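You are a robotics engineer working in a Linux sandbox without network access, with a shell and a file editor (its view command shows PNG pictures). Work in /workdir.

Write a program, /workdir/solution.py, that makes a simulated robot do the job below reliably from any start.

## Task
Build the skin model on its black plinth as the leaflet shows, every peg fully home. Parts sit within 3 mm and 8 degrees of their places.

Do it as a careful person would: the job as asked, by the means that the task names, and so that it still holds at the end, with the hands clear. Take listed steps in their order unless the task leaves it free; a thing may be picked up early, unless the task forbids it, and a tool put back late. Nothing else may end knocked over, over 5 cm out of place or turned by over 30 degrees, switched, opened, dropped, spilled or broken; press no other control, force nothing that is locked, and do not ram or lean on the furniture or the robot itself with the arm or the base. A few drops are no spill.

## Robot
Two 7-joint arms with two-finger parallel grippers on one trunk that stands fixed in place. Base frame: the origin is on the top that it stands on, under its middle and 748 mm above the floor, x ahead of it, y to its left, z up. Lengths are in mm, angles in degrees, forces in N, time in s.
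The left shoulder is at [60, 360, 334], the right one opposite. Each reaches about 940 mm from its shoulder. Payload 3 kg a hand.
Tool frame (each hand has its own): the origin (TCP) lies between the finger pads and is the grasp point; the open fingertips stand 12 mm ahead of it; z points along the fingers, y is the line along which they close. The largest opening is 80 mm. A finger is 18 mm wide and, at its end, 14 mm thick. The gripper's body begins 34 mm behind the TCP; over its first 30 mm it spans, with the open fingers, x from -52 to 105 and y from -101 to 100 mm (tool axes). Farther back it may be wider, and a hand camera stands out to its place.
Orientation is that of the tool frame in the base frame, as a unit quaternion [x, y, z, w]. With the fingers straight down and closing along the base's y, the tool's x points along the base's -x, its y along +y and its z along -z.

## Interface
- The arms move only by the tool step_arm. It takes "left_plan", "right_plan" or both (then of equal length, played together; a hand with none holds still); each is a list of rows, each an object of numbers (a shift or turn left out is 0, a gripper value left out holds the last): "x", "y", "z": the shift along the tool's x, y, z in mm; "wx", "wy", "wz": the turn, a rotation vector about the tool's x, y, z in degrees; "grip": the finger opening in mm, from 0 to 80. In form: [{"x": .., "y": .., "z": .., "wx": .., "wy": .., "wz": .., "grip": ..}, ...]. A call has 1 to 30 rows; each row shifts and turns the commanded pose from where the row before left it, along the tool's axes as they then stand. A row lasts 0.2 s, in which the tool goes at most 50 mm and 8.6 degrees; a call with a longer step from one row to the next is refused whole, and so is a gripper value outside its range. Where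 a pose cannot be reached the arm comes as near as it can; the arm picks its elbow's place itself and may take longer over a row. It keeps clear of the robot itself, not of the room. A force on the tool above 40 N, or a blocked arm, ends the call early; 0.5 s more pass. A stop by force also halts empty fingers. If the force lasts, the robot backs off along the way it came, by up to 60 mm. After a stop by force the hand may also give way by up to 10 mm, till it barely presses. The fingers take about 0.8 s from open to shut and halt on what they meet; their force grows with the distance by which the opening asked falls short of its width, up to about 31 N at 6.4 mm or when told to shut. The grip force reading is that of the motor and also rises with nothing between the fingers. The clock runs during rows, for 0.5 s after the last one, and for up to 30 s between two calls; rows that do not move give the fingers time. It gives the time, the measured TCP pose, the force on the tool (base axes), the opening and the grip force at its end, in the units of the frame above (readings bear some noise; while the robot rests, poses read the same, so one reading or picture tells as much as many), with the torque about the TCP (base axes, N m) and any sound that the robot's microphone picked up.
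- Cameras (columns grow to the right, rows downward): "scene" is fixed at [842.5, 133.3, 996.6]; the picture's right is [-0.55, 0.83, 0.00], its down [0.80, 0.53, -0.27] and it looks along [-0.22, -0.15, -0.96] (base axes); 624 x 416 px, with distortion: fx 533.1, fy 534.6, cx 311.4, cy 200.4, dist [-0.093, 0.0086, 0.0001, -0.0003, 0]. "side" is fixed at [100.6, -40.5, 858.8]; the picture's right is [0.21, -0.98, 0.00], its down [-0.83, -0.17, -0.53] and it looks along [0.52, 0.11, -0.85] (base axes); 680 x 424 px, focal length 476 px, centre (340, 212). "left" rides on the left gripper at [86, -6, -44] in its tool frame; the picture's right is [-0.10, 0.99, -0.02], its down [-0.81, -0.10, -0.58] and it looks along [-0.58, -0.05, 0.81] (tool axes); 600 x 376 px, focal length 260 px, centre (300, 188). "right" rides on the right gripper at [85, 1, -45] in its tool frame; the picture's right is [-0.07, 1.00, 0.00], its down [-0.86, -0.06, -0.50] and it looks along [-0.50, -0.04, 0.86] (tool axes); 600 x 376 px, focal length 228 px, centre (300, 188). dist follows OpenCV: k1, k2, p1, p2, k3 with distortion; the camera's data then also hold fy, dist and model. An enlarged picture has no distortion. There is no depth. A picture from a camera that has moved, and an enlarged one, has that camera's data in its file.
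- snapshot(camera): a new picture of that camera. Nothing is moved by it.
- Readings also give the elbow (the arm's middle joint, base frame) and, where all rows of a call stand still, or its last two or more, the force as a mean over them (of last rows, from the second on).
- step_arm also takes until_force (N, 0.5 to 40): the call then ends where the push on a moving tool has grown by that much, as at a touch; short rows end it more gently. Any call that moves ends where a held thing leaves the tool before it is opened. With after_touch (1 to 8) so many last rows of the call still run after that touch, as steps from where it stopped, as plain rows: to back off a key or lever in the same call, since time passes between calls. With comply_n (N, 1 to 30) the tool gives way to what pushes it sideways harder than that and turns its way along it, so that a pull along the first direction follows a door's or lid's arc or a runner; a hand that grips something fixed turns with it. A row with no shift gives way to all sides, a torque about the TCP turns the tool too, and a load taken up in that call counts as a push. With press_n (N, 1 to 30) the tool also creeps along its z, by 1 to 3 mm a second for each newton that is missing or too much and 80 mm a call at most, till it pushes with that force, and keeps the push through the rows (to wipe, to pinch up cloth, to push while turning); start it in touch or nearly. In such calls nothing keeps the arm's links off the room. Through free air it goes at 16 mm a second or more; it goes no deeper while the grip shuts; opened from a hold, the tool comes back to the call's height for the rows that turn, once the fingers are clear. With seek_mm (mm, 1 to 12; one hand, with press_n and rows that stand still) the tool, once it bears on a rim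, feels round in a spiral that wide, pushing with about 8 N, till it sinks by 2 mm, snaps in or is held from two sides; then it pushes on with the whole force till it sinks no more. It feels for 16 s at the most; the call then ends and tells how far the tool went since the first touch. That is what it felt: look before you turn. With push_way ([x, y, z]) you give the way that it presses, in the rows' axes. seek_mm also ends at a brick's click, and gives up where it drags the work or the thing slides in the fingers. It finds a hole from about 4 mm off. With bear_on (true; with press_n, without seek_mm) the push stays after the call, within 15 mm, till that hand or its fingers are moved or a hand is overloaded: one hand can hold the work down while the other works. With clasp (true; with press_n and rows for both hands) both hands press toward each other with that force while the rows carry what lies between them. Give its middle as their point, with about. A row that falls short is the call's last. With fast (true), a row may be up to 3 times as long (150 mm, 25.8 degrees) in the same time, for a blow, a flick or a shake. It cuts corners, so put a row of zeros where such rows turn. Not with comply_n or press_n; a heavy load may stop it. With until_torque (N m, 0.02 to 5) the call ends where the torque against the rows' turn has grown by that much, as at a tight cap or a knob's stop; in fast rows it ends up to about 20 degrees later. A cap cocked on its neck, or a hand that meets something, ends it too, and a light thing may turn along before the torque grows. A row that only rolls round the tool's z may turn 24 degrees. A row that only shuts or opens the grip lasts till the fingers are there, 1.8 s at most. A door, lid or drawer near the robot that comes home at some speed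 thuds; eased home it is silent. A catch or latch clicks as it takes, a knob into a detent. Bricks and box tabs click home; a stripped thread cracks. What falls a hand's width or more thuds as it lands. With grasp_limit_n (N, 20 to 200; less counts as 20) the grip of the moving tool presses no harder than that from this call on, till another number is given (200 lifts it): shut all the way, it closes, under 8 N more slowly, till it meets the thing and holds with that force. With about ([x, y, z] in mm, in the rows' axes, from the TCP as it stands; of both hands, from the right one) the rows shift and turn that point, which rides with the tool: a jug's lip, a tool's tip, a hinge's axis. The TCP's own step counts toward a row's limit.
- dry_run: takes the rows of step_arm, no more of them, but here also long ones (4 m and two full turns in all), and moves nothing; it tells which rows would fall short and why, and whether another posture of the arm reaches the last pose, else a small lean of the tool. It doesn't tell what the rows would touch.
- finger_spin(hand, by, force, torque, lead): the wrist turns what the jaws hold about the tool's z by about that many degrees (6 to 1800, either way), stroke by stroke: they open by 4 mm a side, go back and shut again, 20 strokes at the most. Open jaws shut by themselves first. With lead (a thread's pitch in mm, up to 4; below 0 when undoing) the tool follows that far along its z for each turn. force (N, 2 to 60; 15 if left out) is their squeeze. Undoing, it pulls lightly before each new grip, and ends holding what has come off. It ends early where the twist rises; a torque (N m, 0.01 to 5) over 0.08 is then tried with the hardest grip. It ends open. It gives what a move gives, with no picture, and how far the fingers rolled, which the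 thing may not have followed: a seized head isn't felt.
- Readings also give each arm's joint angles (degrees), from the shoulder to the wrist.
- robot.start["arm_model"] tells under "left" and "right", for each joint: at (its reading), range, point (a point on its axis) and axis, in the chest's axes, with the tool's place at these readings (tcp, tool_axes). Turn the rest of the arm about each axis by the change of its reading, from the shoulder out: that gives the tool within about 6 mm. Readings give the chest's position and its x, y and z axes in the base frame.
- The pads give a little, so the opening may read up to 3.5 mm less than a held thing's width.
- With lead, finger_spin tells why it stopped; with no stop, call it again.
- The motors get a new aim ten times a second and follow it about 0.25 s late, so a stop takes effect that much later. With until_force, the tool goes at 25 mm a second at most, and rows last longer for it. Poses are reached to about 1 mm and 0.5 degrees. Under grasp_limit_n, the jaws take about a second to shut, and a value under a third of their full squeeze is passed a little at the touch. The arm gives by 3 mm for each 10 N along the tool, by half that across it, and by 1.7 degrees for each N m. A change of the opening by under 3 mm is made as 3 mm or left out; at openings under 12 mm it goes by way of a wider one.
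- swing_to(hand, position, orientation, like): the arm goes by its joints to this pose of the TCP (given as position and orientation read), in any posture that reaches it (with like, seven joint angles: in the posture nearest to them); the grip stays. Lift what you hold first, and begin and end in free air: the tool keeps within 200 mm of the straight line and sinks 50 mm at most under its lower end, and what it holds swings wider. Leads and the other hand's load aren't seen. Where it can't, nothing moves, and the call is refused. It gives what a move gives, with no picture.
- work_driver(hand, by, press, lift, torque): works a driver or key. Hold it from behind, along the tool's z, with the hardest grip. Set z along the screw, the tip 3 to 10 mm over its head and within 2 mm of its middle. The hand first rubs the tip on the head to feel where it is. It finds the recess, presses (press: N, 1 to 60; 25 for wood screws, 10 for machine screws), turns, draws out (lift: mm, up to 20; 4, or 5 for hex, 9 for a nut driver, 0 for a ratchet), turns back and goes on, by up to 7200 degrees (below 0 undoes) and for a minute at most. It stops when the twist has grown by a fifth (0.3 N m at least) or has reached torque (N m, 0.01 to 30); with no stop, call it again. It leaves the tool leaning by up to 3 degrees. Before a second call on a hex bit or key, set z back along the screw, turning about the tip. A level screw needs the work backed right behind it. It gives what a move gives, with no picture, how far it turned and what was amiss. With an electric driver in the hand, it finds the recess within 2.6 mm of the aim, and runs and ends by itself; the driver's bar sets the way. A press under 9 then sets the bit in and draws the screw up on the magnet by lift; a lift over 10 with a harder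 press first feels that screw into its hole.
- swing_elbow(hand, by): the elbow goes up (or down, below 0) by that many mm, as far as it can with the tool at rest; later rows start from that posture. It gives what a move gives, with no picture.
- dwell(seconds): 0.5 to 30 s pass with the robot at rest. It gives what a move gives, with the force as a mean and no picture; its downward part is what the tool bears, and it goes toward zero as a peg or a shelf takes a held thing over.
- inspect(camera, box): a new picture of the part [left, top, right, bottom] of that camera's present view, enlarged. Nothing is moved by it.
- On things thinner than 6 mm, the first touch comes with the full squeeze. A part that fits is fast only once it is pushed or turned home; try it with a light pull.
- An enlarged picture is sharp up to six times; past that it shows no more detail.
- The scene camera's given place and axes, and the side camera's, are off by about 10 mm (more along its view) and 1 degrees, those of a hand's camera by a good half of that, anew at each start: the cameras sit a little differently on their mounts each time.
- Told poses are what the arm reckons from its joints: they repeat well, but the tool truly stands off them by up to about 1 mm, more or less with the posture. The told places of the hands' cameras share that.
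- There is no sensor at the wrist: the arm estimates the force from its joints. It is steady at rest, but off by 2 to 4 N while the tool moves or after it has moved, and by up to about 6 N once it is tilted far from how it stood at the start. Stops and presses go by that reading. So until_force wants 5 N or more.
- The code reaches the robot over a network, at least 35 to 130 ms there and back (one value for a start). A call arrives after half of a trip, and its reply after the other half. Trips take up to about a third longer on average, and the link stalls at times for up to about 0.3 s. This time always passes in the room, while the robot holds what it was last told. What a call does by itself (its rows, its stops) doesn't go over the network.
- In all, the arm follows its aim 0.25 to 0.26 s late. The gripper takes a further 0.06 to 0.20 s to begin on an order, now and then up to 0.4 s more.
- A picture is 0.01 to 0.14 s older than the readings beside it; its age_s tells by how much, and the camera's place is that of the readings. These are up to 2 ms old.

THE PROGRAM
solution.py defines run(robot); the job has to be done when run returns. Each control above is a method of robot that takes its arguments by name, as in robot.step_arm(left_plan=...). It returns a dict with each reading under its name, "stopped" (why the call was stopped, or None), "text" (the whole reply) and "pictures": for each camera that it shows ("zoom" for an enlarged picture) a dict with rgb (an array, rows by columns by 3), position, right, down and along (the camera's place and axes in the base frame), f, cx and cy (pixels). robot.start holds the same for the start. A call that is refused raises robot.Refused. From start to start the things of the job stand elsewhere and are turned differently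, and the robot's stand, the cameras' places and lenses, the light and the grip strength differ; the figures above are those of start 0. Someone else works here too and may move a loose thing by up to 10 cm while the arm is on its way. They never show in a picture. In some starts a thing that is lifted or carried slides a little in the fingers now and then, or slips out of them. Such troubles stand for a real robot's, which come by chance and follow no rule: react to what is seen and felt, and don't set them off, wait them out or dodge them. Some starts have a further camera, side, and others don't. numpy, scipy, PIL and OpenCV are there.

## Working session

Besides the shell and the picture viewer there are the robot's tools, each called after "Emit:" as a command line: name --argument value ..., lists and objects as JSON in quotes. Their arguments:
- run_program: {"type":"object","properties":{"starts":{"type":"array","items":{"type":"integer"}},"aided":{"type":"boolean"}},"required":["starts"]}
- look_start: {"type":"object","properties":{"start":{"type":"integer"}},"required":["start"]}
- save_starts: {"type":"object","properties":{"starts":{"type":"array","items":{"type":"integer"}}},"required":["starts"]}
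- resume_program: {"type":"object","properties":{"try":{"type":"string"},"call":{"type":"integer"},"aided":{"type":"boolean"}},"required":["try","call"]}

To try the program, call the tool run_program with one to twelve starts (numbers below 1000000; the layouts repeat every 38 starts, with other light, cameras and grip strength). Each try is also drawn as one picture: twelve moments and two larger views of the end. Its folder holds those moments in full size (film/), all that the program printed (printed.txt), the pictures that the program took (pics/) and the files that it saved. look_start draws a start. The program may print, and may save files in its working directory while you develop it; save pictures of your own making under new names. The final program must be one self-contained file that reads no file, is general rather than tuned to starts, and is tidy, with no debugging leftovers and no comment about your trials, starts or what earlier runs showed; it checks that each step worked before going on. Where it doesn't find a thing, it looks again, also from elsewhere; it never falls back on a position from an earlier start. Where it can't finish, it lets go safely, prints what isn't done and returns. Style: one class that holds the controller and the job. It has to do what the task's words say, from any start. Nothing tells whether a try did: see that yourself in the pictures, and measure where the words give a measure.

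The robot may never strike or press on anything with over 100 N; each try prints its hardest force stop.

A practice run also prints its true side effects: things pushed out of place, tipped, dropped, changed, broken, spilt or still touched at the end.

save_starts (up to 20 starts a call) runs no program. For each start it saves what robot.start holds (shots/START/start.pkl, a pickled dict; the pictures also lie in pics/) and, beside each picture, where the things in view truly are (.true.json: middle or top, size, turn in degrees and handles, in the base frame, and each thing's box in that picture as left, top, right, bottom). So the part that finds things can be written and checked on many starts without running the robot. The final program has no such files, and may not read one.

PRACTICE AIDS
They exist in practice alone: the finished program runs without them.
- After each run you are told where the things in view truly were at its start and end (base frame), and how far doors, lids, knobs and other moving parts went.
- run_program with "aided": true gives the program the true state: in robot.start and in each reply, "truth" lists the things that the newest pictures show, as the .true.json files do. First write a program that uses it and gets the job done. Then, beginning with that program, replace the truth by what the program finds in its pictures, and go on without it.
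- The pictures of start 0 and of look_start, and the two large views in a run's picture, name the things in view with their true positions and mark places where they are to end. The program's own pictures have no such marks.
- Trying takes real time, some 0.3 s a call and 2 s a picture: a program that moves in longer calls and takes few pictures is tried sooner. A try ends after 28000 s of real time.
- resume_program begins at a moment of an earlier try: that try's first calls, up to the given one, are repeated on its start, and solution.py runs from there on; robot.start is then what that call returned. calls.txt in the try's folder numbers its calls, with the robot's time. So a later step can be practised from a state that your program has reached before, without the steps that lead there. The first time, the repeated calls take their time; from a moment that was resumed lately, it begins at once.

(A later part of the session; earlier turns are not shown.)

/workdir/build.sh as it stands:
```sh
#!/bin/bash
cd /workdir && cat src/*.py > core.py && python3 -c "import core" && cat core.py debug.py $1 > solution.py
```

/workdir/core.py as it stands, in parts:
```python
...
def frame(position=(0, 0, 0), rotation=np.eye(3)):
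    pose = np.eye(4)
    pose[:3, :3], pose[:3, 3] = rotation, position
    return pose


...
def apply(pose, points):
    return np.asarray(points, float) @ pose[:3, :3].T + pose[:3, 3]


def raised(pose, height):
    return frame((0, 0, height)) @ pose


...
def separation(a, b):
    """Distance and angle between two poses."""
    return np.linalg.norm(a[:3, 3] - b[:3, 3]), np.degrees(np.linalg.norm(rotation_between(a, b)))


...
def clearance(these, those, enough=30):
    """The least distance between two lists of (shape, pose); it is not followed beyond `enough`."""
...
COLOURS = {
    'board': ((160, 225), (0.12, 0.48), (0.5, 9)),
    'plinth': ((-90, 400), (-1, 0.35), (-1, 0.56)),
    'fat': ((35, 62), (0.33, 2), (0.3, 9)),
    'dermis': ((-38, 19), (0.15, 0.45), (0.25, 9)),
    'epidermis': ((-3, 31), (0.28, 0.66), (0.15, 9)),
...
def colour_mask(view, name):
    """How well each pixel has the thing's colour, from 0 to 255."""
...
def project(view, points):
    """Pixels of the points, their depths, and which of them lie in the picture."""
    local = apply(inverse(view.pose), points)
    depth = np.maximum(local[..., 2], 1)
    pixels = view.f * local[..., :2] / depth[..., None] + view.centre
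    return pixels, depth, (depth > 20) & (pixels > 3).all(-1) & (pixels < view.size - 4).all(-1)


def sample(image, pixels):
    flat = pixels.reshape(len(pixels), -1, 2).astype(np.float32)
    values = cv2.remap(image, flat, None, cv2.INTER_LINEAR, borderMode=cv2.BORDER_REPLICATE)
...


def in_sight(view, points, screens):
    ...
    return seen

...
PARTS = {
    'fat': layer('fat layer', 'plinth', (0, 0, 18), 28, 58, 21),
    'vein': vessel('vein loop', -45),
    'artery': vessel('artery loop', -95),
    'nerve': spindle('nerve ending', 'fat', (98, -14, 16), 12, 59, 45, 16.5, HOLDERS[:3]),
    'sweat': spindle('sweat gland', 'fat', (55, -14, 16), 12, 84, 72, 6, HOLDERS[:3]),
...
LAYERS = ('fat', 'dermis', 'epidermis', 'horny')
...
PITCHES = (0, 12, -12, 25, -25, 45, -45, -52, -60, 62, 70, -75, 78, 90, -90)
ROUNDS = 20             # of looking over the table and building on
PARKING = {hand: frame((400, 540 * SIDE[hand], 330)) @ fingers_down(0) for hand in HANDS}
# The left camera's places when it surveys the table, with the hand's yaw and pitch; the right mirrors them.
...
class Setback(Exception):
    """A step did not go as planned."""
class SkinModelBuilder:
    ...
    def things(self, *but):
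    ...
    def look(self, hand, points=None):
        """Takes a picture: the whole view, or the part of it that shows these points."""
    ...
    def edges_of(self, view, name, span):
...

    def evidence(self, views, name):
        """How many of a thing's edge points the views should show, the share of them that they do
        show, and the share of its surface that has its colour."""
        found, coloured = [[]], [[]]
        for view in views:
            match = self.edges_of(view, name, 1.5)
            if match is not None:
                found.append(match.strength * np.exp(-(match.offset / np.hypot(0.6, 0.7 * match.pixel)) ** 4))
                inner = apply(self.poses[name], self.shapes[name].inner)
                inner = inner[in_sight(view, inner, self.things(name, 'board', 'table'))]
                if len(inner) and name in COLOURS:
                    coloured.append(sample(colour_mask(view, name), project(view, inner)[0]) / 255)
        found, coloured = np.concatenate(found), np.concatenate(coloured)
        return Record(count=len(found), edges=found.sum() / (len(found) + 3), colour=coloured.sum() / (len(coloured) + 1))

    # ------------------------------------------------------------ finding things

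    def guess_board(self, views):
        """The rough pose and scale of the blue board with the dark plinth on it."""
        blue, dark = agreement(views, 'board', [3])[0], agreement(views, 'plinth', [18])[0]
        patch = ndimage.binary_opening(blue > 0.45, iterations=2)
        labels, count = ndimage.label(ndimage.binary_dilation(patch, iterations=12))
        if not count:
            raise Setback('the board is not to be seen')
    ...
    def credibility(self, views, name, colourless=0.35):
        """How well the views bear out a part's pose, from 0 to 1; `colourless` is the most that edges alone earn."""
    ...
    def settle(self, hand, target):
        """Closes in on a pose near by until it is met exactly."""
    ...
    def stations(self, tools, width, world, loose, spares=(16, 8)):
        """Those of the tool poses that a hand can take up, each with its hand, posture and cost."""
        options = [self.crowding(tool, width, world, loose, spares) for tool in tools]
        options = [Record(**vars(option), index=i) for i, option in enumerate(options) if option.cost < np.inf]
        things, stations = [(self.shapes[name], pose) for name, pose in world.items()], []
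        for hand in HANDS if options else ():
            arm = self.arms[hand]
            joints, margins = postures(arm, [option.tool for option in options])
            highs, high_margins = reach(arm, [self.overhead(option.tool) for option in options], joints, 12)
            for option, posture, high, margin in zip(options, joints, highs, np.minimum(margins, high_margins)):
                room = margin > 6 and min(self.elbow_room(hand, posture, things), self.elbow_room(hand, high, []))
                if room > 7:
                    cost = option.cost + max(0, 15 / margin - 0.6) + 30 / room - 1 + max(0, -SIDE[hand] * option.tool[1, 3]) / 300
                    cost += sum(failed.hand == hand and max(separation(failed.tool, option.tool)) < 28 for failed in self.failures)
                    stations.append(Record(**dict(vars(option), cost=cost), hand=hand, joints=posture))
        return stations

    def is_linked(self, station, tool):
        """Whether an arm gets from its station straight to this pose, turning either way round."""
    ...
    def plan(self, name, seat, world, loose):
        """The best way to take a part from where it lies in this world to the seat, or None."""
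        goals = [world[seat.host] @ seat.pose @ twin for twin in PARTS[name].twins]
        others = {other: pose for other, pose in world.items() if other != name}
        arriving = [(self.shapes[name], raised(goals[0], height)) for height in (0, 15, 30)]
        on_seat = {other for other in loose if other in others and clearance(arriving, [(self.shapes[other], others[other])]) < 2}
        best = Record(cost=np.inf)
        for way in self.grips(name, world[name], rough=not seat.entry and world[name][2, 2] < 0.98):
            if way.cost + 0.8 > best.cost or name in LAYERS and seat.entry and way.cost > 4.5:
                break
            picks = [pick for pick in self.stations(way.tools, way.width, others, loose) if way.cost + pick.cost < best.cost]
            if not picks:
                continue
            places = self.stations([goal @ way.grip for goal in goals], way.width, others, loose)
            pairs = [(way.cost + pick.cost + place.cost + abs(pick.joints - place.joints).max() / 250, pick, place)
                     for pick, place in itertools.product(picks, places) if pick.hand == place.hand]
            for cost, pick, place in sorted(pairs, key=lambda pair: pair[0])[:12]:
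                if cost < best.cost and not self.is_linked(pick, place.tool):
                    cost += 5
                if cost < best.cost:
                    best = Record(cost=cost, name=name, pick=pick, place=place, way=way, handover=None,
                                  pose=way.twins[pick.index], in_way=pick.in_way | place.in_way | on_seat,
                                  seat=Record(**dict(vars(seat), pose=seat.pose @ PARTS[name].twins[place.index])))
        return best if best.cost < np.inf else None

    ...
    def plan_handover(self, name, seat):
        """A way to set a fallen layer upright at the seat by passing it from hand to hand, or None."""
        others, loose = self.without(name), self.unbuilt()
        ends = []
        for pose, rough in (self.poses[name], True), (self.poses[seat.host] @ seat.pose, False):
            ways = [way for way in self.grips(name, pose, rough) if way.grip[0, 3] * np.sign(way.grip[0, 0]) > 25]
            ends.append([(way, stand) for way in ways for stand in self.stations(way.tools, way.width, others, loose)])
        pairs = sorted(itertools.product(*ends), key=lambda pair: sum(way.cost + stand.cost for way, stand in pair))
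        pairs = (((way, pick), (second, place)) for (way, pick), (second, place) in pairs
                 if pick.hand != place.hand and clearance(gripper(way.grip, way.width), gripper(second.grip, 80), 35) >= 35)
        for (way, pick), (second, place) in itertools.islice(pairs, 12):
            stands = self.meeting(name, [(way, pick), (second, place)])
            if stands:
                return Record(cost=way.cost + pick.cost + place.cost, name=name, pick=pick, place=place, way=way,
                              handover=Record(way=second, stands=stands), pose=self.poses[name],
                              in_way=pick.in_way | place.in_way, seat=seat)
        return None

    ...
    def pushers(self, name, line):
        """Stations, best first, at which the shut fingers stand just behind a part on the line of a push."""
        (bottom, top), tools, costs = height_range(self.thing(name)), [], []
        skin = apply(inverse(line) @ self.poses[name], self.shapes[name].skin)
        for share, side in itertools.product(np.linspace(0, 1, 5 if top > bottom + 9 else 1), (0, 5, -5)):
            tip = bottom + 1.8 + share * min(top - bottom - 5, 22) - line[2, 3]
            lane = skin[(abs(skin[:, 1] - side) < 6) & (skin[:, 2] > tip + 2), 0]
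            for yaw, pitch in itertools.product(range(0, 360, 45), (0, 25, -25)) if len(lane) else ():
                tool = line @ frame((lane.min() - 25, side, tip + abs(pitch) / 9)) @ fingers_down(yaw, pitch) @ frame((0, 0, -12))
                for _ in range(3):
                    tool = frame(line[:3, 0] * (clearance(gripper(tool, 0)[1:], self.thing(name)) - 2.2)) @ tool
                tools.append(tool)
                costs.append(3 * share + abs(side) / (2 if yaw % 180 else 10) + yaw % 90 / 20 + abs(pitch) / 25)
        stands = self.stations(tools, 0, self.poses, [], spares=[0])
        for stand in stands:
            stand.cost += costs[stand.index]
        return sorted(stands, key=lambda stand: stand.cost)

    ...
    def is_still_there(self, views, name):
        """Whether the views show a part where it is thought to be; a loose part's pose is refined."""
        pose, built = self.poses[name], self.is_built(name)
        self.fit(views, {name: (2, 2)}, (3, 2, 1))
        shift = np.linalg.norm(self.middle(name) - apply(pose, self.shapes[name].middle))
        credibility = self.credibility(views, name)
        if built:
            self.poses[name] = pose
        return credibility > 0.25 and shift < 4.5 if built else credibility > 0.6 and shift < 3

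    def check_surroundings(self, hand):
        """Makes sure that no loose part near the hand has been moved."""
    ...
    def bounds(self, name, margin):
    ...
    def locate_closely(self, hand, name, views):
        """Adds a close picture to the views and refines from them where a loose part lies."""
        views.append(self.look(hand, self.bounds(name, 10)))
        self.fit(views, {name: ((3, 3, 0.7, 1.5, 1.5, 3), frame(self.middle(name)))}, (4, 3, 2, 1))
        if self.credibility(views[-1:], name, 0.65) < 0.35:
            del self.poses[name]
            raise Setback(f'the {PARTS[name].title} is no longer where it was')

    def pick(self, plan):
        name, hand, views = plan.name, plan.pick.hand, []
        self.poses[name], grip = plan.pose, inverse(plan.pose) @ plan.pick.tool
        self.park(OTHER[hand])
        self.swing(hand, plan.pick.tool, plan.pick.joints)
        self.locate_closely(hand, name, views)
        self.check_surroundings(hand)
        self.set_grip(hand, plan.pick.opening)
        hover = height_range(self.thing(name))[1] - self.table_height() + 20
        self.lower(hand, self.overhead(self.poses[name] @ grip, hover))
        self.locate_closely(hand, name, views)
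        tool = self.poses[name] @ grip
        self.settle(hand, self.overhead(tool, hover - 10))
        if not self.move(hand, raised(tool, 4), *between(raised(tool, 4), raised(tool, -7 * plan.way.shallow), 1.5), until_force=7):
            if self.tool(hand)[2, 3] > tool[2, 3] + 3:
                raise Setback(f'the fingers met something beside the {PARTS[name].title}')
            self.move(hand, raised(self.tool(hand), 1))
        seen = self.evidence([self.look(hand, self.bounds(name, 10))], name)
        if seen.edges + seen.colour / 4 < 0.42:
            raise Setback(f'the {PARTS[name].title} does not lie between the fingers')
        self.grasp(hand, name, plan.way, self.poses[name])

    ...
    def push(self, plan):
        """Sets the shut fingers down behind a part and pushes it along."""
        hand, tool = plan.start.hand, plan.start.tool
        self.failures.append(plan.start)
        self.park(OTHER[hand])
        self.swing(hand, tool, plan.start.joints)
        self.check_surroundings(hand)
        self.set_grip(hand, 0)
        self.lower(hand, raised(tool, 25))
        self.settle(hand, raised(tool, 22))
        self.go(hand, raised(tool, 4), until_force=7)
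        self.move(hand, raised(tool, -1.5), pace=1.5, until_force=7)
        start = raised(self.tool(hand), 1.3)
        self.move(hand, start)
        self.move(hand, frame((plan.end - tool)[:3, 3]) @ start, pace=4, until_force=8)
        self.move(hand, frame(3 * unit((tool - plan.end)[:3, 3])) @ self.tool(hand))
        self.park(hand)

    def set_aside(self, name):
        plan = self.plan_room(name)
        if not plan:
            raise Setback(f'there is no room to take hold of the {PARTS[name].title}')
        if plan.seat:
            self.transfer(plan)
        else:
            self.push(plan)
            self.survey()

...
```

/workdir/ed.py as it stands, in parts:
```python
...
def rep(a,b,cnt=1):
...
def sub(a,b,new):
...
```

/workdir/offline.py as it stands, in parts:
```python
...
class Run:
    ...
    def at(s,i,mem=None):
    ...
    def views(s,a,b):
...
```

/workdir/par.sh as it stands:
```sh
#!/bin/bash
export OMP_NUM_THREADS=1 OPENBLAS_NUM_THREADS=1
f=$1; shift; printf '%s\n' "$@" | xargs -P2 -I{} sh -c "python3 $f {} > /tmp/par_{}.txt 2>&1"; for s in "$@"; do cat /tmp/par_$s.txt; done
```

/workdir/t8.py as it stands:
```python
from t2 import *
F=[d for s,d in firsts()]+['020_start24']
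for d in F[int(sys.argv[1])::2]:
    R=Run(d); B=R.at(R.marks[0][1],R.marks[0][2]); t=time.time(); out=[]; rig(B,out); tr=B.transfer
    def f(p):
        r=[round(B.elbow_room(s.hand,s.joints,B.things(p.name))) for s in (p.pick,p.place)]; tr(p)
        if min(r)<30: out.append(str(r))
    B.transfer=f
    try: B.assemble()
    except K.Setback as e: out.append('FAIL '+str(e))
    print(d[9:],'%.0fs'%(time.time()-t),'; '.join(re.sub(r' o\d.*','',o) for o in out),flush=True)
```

```bash
cd /workdir && cat > a.py <<'EOF'
from ed import *
sub("    def evidence(","    # ------------------------------------------------------------ finding things",'''    def evidence(self, views, name):
        """How many of a thing's edge points the views should show, the share of them that they do show, the
        same for those that run across its length, and the share of its surface that has its colour."""
        found, crosswise, coloured = [[]], [[]], [[]]
        for view in views:
            match = self.edges_of(view, name, 1.5)
            if match is not None:
                found.append(match.strength * np.exp(-(match.offset / np.hypot(0.6, 0.7 * match.pixel)) ** 4))
                crosswise.append((match.across @ self.poses[name][:3, 0]) ** 2)
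                inner = apply(self.poses[name], self.shapes[name].inner)
                inner = inner[in_sight(view, inner, self.things(name, 'board', 'table'))]
                if len(inner) and name in COLOURS:
                    coloured.append(sample(colour_mask(view, name), project(view, inner)[0]) / 255)
        found, crosswise, coloured = map(np.concatenate, (found, crosswise, coloured))
        return Record(count=len(found), edges=found.sum() / (len(found) + 3), colour=coloured.sum() / (len(coloured) + 1),
                      ends=(found @ crosswise + 1.5) / (crosswise.sum() + 2))

    def has_slid(self, views, name):
        """Whether a layer lies further along its own length than it is thought to."""
        return name in LAYERS and self.evidence(views, name).ends < 0.45

''')
rep("""        credibility = self.credibility(views, name)
        if built:
            self.poses[name] = pose
        return credibility > 0.25 and shift < 4.5 if built else credibility > 0.6 and shift < 3
""","""        credibility = self.credibility(views, name)
        if built:
            self.poses[name] = pose
            return credibility > 0.25 and shift < 4.5
        return credibility > 0.6 and shift < 3 and not self.has_slid(views, name)
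""")
rep("if self.credibility(views[-1:], name, 0.65) < 0.35:","if self.credibility(views[-1:], name, 0.65) < 0.35 or self.has_slid(views[-1:], name):")
# failed stations
rep("""                    cost += sum(failed.hand == hand and max(separation(failed.tool, option.tool)) < 28 for failed in self.failures)
                    stations.append(Record(**dict(vars(option), cost=cost), hand=hand, joints=posture))
""","""                    failed = sum(past.hand == hand and max(separation(past.tool, option.tool)) < 28 for past in self.failures)
                    stations.append(Record(**dict(vars(option), cost=cost + failed), hand=hand, joints=posture, failed=failed))
""")
rep("""            picks = [pick for pick in self.stations(way.tools, way.width, others, loose) if way.cost + pick.cost < best.cost]
""","""            picks = [pick for pick in self.stations(way.tools, way.width, others, loose)
                     if way.cost + pick.cost < best.cost and pick.failed < TRIES]
""")
rep("""                if cost < best.cost and not self.is_linked(pick, place.tool):
                    cost += 5
                if cost < best.cost:
""","""                if cost < best.cost and self.is_linked(pick, place.tool):
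""")
rep("""        pairs = (((way, pick), (second, place)) for (way, pick), (second, place) in pairs
                 if pick.hand != place.hand and clearance(""","""        pairs = (((way, pick), (second, place)) for (way, pick), (second, place) in pairs if pick.hand != place.hand
                 and pick.failed < TRIES and clearance(""")
rep("ROUNDS = 20             # of looking over the table and building on\n","ROUNDS = 25             # of looking over the table and building on\nTRIES = 2               # with one and the same hold on a part\n")
rep("""        if not plan:
            raise Setback(f'there is no room to take hold of""","""        if not plan:
            self.failures.clear()
            raise Setback(f'there is no room to take hold of""")
# pushes
rep("""            lane = skin[(abs(skin[:, 1] - side) < 6) & (skin[:, 2] > tip + 2), 0]
            for yaw, pitch in itertools.product(range(0, 360, 45), (0, 25, -25)) if len(lane) else ():
                tool = line @ frame((lane.min() - 25,""","""            along, _, up = skin[(abs(skin[:, 1] - side) < 6) & (skin[:, 2] > tip)].T
            if not len(up) or up[along < along.min() + 2].max() < tip + (3.5 if share else 1.5):
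                continue
            for yaw, pitch in itertools.product(range(0, 360, 45), (0, 25, -25)):
                tool = line @ frame((along.min() - 25,""")
rep("""        hand, tool = plan.start.hand, plan.start.tool
""","""        name, hand, tool = plan.name, plan.start.hand, plan.start.tool
""")
rep("""        self.settle(hand, raised(tool, 22))
""","""        self.settle(hand, raised(tool, 22))
        self.check_at_fingers(hand, name)
        del self.poses[name]
""")
rep("""        seen = self.evidence([self.look(hand, self.bounds(name, 10))], name)
        if seen.edges + seen.colour / 4 < 0.42:
            raise Setback(f'the {PARTS[name].title} does not lie between the fingers')
""","""        self.check_at_fingers(hand, name)
""")
rep('''    def pick(self, plan):
''','''    def check_at_fingers(self, hand, name):
        """Makes sure that a part still lies where the fingers are about to meet it."""
        seen = self.evidence([self.look(hand, self.bounds(name, 10))], name)
        if seen.count > 15 and (seen.edges + seen.colour / 4 < 0.42 or name in LAYERS and seen.ends < 0.3):
            raise Setback(f'the {PARTS[name].title} does not lie at the fingers')

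    def pick(self, plan):
''')
EOF
python3 a.py && ./build.sh && cat > a.py <<'EOF'
from offline import *
S={}
for d in sorted(glob.glob('runs/02[01]_*')+glob.glob('runs/019_*'))[int(sys.argv[1])::2]:
    R=Run(d[5:]); n=None; last=''
    for l in open(d+'/dbg.txt'):
        m=re.search(r'PLAN (\w+)',l)
        if m: n=m.group(1)
        m=re.search(r'#(\d+) +(grasp|SETBACK.*between)',l)
        if m and 'meas' not in last:
            i=int(m.group(1))-1; v=R.view(i); B=R.at(i); e=B.evidence([v],n); S.setdefault(n,[]).append((e.ends,e.edges+e.colour/4,e.count))
            if e.edges+e.colour/4<.5: print(d,i,n,vars(e))
        last=l
for n,r in S.items(): print(n,len(r),*np.percentile(r,(0,10,50),axis=0).T)
EOF
./par.sh a.py 0 1
```

```text
epidermis 18 [0.32 0.59 0.86] [0.63 0.96 1.1 ] [ 82.   87.1 105.5]
horny 25 [0.28 0.51 0.82] [0.72 0.94 1.06] [49.  67.4 90. ]
fat 13 [0.83 0.83 0.9 ] [0.82 1.04 1.1 ] [ 77.  98. 178.]
vein 37 [0.75 0.8  0.93] [0.81 0.94 1.04] [ 52.  108.6 204. ]
artery 12 [0.44 0.85 0.9 ] [0.77 0.95 1.1 ] [127.  129.1 152. ]
nerve 12 [0.64 0.72 0.83] [0.65 0.83 0.92] [50.  84.6 95.5]
sweat 12 [0.43 0.45 0.66] [0.87 0.88 0.96] [ 85.  125.6 150. ]
follicle 15 [0.49 0.53 0.62] [0.76 0.88 0.98] [ 93.  108.8 155. ]
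oil 14 [0.58 0.71 0.83] [0.86 0.87 1.01] [111.  114.6 123. ]
hair 13 [0.28 0.75 0.77] [0.75 1.   1.14] [40.  44.6 60. ]
dermis 13 [0.72 0.75 0.75] [0.78 1.1  1.16] [47. 48. 61.]
runs/020_start38 19 epidermis {'count': 227, 'edges': np.float64(0.24998147943588006), 'colour': np.float64(0.4939373450717707), 'ends': np.float64(0.21474149567043088)}
runs/020_start50 200 oil {'count': 7, 'edges': np.float64(0.3379422101415418), 'colour': np.float64(0.0), 'ends': np.float64(0.6993827723806578)}
epidermis 26 [0.21 0.49 0.83] [0.37 0.96 1.08] [ 73.   86.  125.5]
horny 28 [0.53 0.62 0.84] [0.78 0.92 1.1 ] [48.  66.1 90. ]
fat 12 [0.52 0.58 0.91] [0.75 0.95 1.1 ] [ 68.  117.8 180.5]
vein 12 [0.64 0.8  0.91] [0.86 0.97 1.06] [ 77.  126.4 142. ]
artery 12 [0.76 0.78 0.92] [0.85 0.99 1.09] [130. 131. 140.]
nerve 12 [0.65 0.71 0.81] [0.75 0.76 0.92] [51.  82.  89.5]
sweat 12 [0.51 0.51 0.7 ] [0.91 0.95 0.99] [132.  133.3 155. ]
follicle 13 [0.42 0.5  0.62] [0.85 0.88 0.95] [103.  110.8 166. ]
oil 14 [0.65 0.7  0.83] [0.34 0.88 0.98] [  7.   85.5 121. ]
hair 12 [0.7  0.74 0.76] [0.93 0.98 1.14] [33.  44.3 50. ]
dermis 15 [0.7  0.73 0.75] [0.65 0.76 1.11] [28.  49.6 80. ]
```

```bash
cd /workdir && cat > a.py <<'EOF'
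from ed import *
rep("if seen.count > 15 and (seen.edges + seen.colour / 4 < 0.42 or name in LAYERS and seen.ends < 0.3):","if seen.count > 15 and seen.edges + seen.colour / 4 < 0.42:")
EOF
python3 a.py && ./build.sh; sed -i "s/^F=.*/F=[d for s,d in firsts() if s<38]+['021_start62']/" t8.py; (./par.sh t8.py 0 1 | sed -E 's/ x-?[0-9]+ z[0-9]+//g; s/epidermis/epi/g' | cut -c1-150 > /tmp/t8.txt; ./par.sh mc.py $(seq 100 143) | cut -c1-130 > /tmp/mc.txt)
```

```text
Still running in the background as job /tmp/bash_jobs.1000/9a0c923dc75f (pid 9868).
```

```bash
sleep 200; cat /tmp/t8.txt
```

```text
0 148s PUSH epi l [ -1. 128.] off0 z13; epi l c7.8 p25; horny r c1.3 p0
2 57s horny r c2.2 p0; epi l c7.6 p25
4 44s horny l c4.9 p12; epi r c6.5 p12
6 55s epi l c9.9 p12; [13, 30]; horny r c1.3 p0; vein l c7.2 p70
8 50s horny l c2.7 p0; vein l c7.9 p52
10 78s epi r c7.2 p12; horny l c4.2 p12
12 51s epi l c6.7 p12; horny l c4.2 p0
14 35s horny r c6.0 p0; [20, 30]
16 44s horny l c8.5 p12
18 46s horny l c2.3 p12; vein l c9.7 p70
20 53s horny r c1.2 p0; nerve l c7.6 p70; dermis r c6.1 p12
22 71s PUSH horny l [-41. 158.] off0 z8; horny l c9.8 p25
25 80s vein lR c3.6 p90; PUSH horny l [ -7. 203.] off0 z10; vein l c7.6 p45; [30, 24]
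27 48s horny l c3.9 p12; [25, 30]; follicle l c6.2 p60; epi r c7.2 p25
1 81s dermis r c0.5 p0; epi r c7.2 p12; horny l c0.4 p0; epi r c6.3 p25
3 63s epi l c5.3 p0; [24, 30]; horny l c0.4 p0
5 67s horny r c8.4 p0; fat r c6.6 p0
7 35s vein lR c5.6 p90; horny l c3.2 p12; vein l c7.8 p70; epi l c7.4 p0
9 45s horny l c2.0 p0
11 20s follicle l c6.8 p52; epi r c6.9 p25
13 52s epi l c5.8 p0; horny l c7.6 p25; horny l c7.1 p25
15 65s epi l c5.8 p0; [16, 30]; horny l c2.5 p0; [29, 30]
17 21s 
19 32s horny r c2.3 p0; epi l c8.8 p25
21 49s horny r c1.0 p0
23 31s horny r c2.3 p0
26 83s dermis r c0.7 p0; epi l c6.2 p0; [14, 30]; horny r c5.6 p12
62 40s horny l c2.6 p0; epi l c6.9 p0
```

```bash
cat /tmp/mc.txt | tail -70; ls /tmp/bash_jobs.1000/9a0c923dc75f; cat /tmp/bash_jobs.1000/9a0c923dc75f/rc; ps aux | grep python | head
```

```text
pid
stderr
stdout
waiter
agent     9997  0.0  0.0   3660  2416 ?        S    03:34   0:00 xargs -P2 -I{} sh -c python3 mc.py {} > /tmp/par_{}.txt 2>&1
agent    10276  0.0  0.1   5260  4208 ?        S    03:44   0:00 sh -c python3 mc.py 130 > /tmp/par_130.txt 2>&1
agent    10526  0.0  0.0   4320  2652 ?        S    03:54   0:00 grep pythoncat: /tmp/bash_jobs.1000/9a0c923dc75f/rc: No such file or directory
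```

```bash
cd /workdir; cat /tmp/par_130.txt; for i in $(seq 100 143); do echo "$i: $(tail -c 400 /tmp/par_$i.txt | tr '\n' '|')"; done; cat mc.py
```

```text
100: 100 vein up-0 25s follicle l; vein lR; OK c8|
101: 101 artery up-0 5s artery rR; OK c8|
102: 102 nerve up0 5s OK c8|
103: 103 sweat up-0 5s sweat lR; OK c5|
104: 104 follicle up-0 1s OK c6|
105: 105 oil up1 4s OK c6|
106: 106 hair up0 1s OK c11|
107: 107 dermis up-1 122s dermis r>R; OK c4|
108: 108 epidermis up1 2s OK c4|
109: 109 horny up0 25s horny l>R; OK c3|
110: 110 fat up-1 527s PUSH fat l [-21.  49.] off46 z13; oil l; fat r>R; OK c2|
111: 111 vein up-0 5s vein lR; OK c8|
112: 112 artery up-0 32s dermis r; PUSH artery r [-38.  -8.] off0 z2; OK c11|
113: 113 nerve up0 3s OK c7|
114: 114 sweat up-0 12s dermis r; OK c8|
115: 115 follicle up-0 6s follicle l; OK c0|
116: 116 oil up0 98s oil lR; OK c6|
117: 117 hair up0 0s OK c6|
118: 118 dermis up1 2s OK c7|
119: 119 epidermis up0 14s epidermis l>R; OK c4|
120: 120 horny up0 13s horny r>R; OK c2|
121: 121 fat up1 0s OK c3|
122: 122 vein up-0 42s follicle l; vein lR; OK c7|
123: 123 artery up-0 42s dermis l; artery rR; OK c9|
124: 124 nerve up0 34s epidermis l; nerve lR; OK c6|
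125: 125 sweat up-0 56s dermis l; PUSH sweat r [ -42. -121.] off0 z2; sweat rR; OK c6|
126: 126 follicle up-0 15s dermis r; OK c7|
127: 127 oil up0 27s dermis r; OK c7|
128: 128 hair up0 19s PUSH hair l [ 45. 120.] off0 z2; OK c10|
129: 129 dermis up-1 240s PUSH dermis r [-26. -94.] off0 z24; dermis l>R; OK c5|
130: 
131: 131 horny up1 0s OK c1|
132: 132 fat up1 2s OK c4|
133: 133 vein up-0 7s vein lR; OK c8|
134: 134 artery up-0 14s artery rR; OK c10|
135: 135 nerve up0 93s dermis r; nerve rR; dermis r; OK c7|
136: 136 sweat up-0 29s PUSH sweat l [11. 52.] off0 z2; FAIL e sweat gland|
137: 137 follicle up-0 11s follicle rR; OK c6|
138: 138 oil up1 5s OK c4|
139: 139 hair up0 5s hair rR; OK c7|
140: 140 dermis up1 5s OK c5|
141: 141 epidermis up0 17s epidermis r>R; OK c5|
142: 142 horny up1 1s OK c3|
143: 143 fat up1 0s OK c2|
from t2 import *
F=firsts()
def scene(seed):
    g=np.random.default_rng(seed); s,d=F[g.integers(len(F))]; R=Run(d); B=R.at(R.marks[0][1],R.marks[0][2])
    names=list(K.PARTS); n=names[seed%11]
    for m in names[:seed%11]: st=B.seat(m); B.poses[m]=B.poses[st.host]@st.pose
    for m in ('horny','epidermis'):
        if m!=n and m in B.poses and not B.is_built(m) and g.random()<.6: del B.poses[m]
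    sh=B.shapes[n]; B.bare=B.bare|(B.table&(K.skyline([(B.shapes[m],p) for m,p in R.marks[0][2]['poses'].items() if m in K.PARTS],25)>-50))
    while 1:
        rest=K.turn('x',g.choice([0,0,0,90,-90,180])) if n in K.LAYERS or n=='oil' else K.turn('x',90)
        if n=='fat' and abs(rest[2,2])<.5: continue
        if n not in K.LAYERS and n!='oil':
            rest=min((K.turn('x',a) for a in np.arange(78,102,.5)),key=lambda r:-K.apply(r,sh.corners-sh.middle)[:,2].min())
        P=B.poses['plinth']@K.frame((g.uniform(-230,380),g.uniform(-110,260),0)); P=K.frame(P[:3,3])@K.turn('z',g.uniform(0,360) if g.random()<.6 else 90+180*g.integers(2)+g.normal()*12)@rest@K.frame(-sh.middle)
        on=(abs(K.apply(K.inverse(B.poses['board'])@P,sh.middle)[:2])<B.shapes['board'].high[:2]).all()
        P=K.raised(P,B.table_height()+on*8*B.scale-K.height_range([(sh,P)])[0]); B.poses[n]=P
        c=K.clearance(B.thing(n),B.things(n,'board','table'))
        if 0<c<20 and K.clearance([(sh,K.raised(P,1.5))],B.thing('board'))>0: return B,n,s
if __name__=='__main__':
  for seed in map(int,sys.argv[1:]):
    B,n,s=scene(seed); t=time.time(); out=[]; rig(B,out); up=B.poses[n][2,2]
    try:
        for k in range(7):
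            p=B.plan(n,B.seat(n),B.poses,[m for m in B.unbuilt() if m!=n])
            if p and not p.in_way: out.append('OK c%.0f'%p.cost); break
            B.set_aside(min(p.in_way) if p else n)
        else: out.append('FAIL loop')
    except K.Setback as e: out.append('FAIL '+str(e)[35:])
    print(seed,n,'up%.0f'%up,'%.0fs'%(time.time()-t),'; '.join(o if o[0] in 'POF' else ' '.join(o.split()[:2]) for o in out),flush=True)
```

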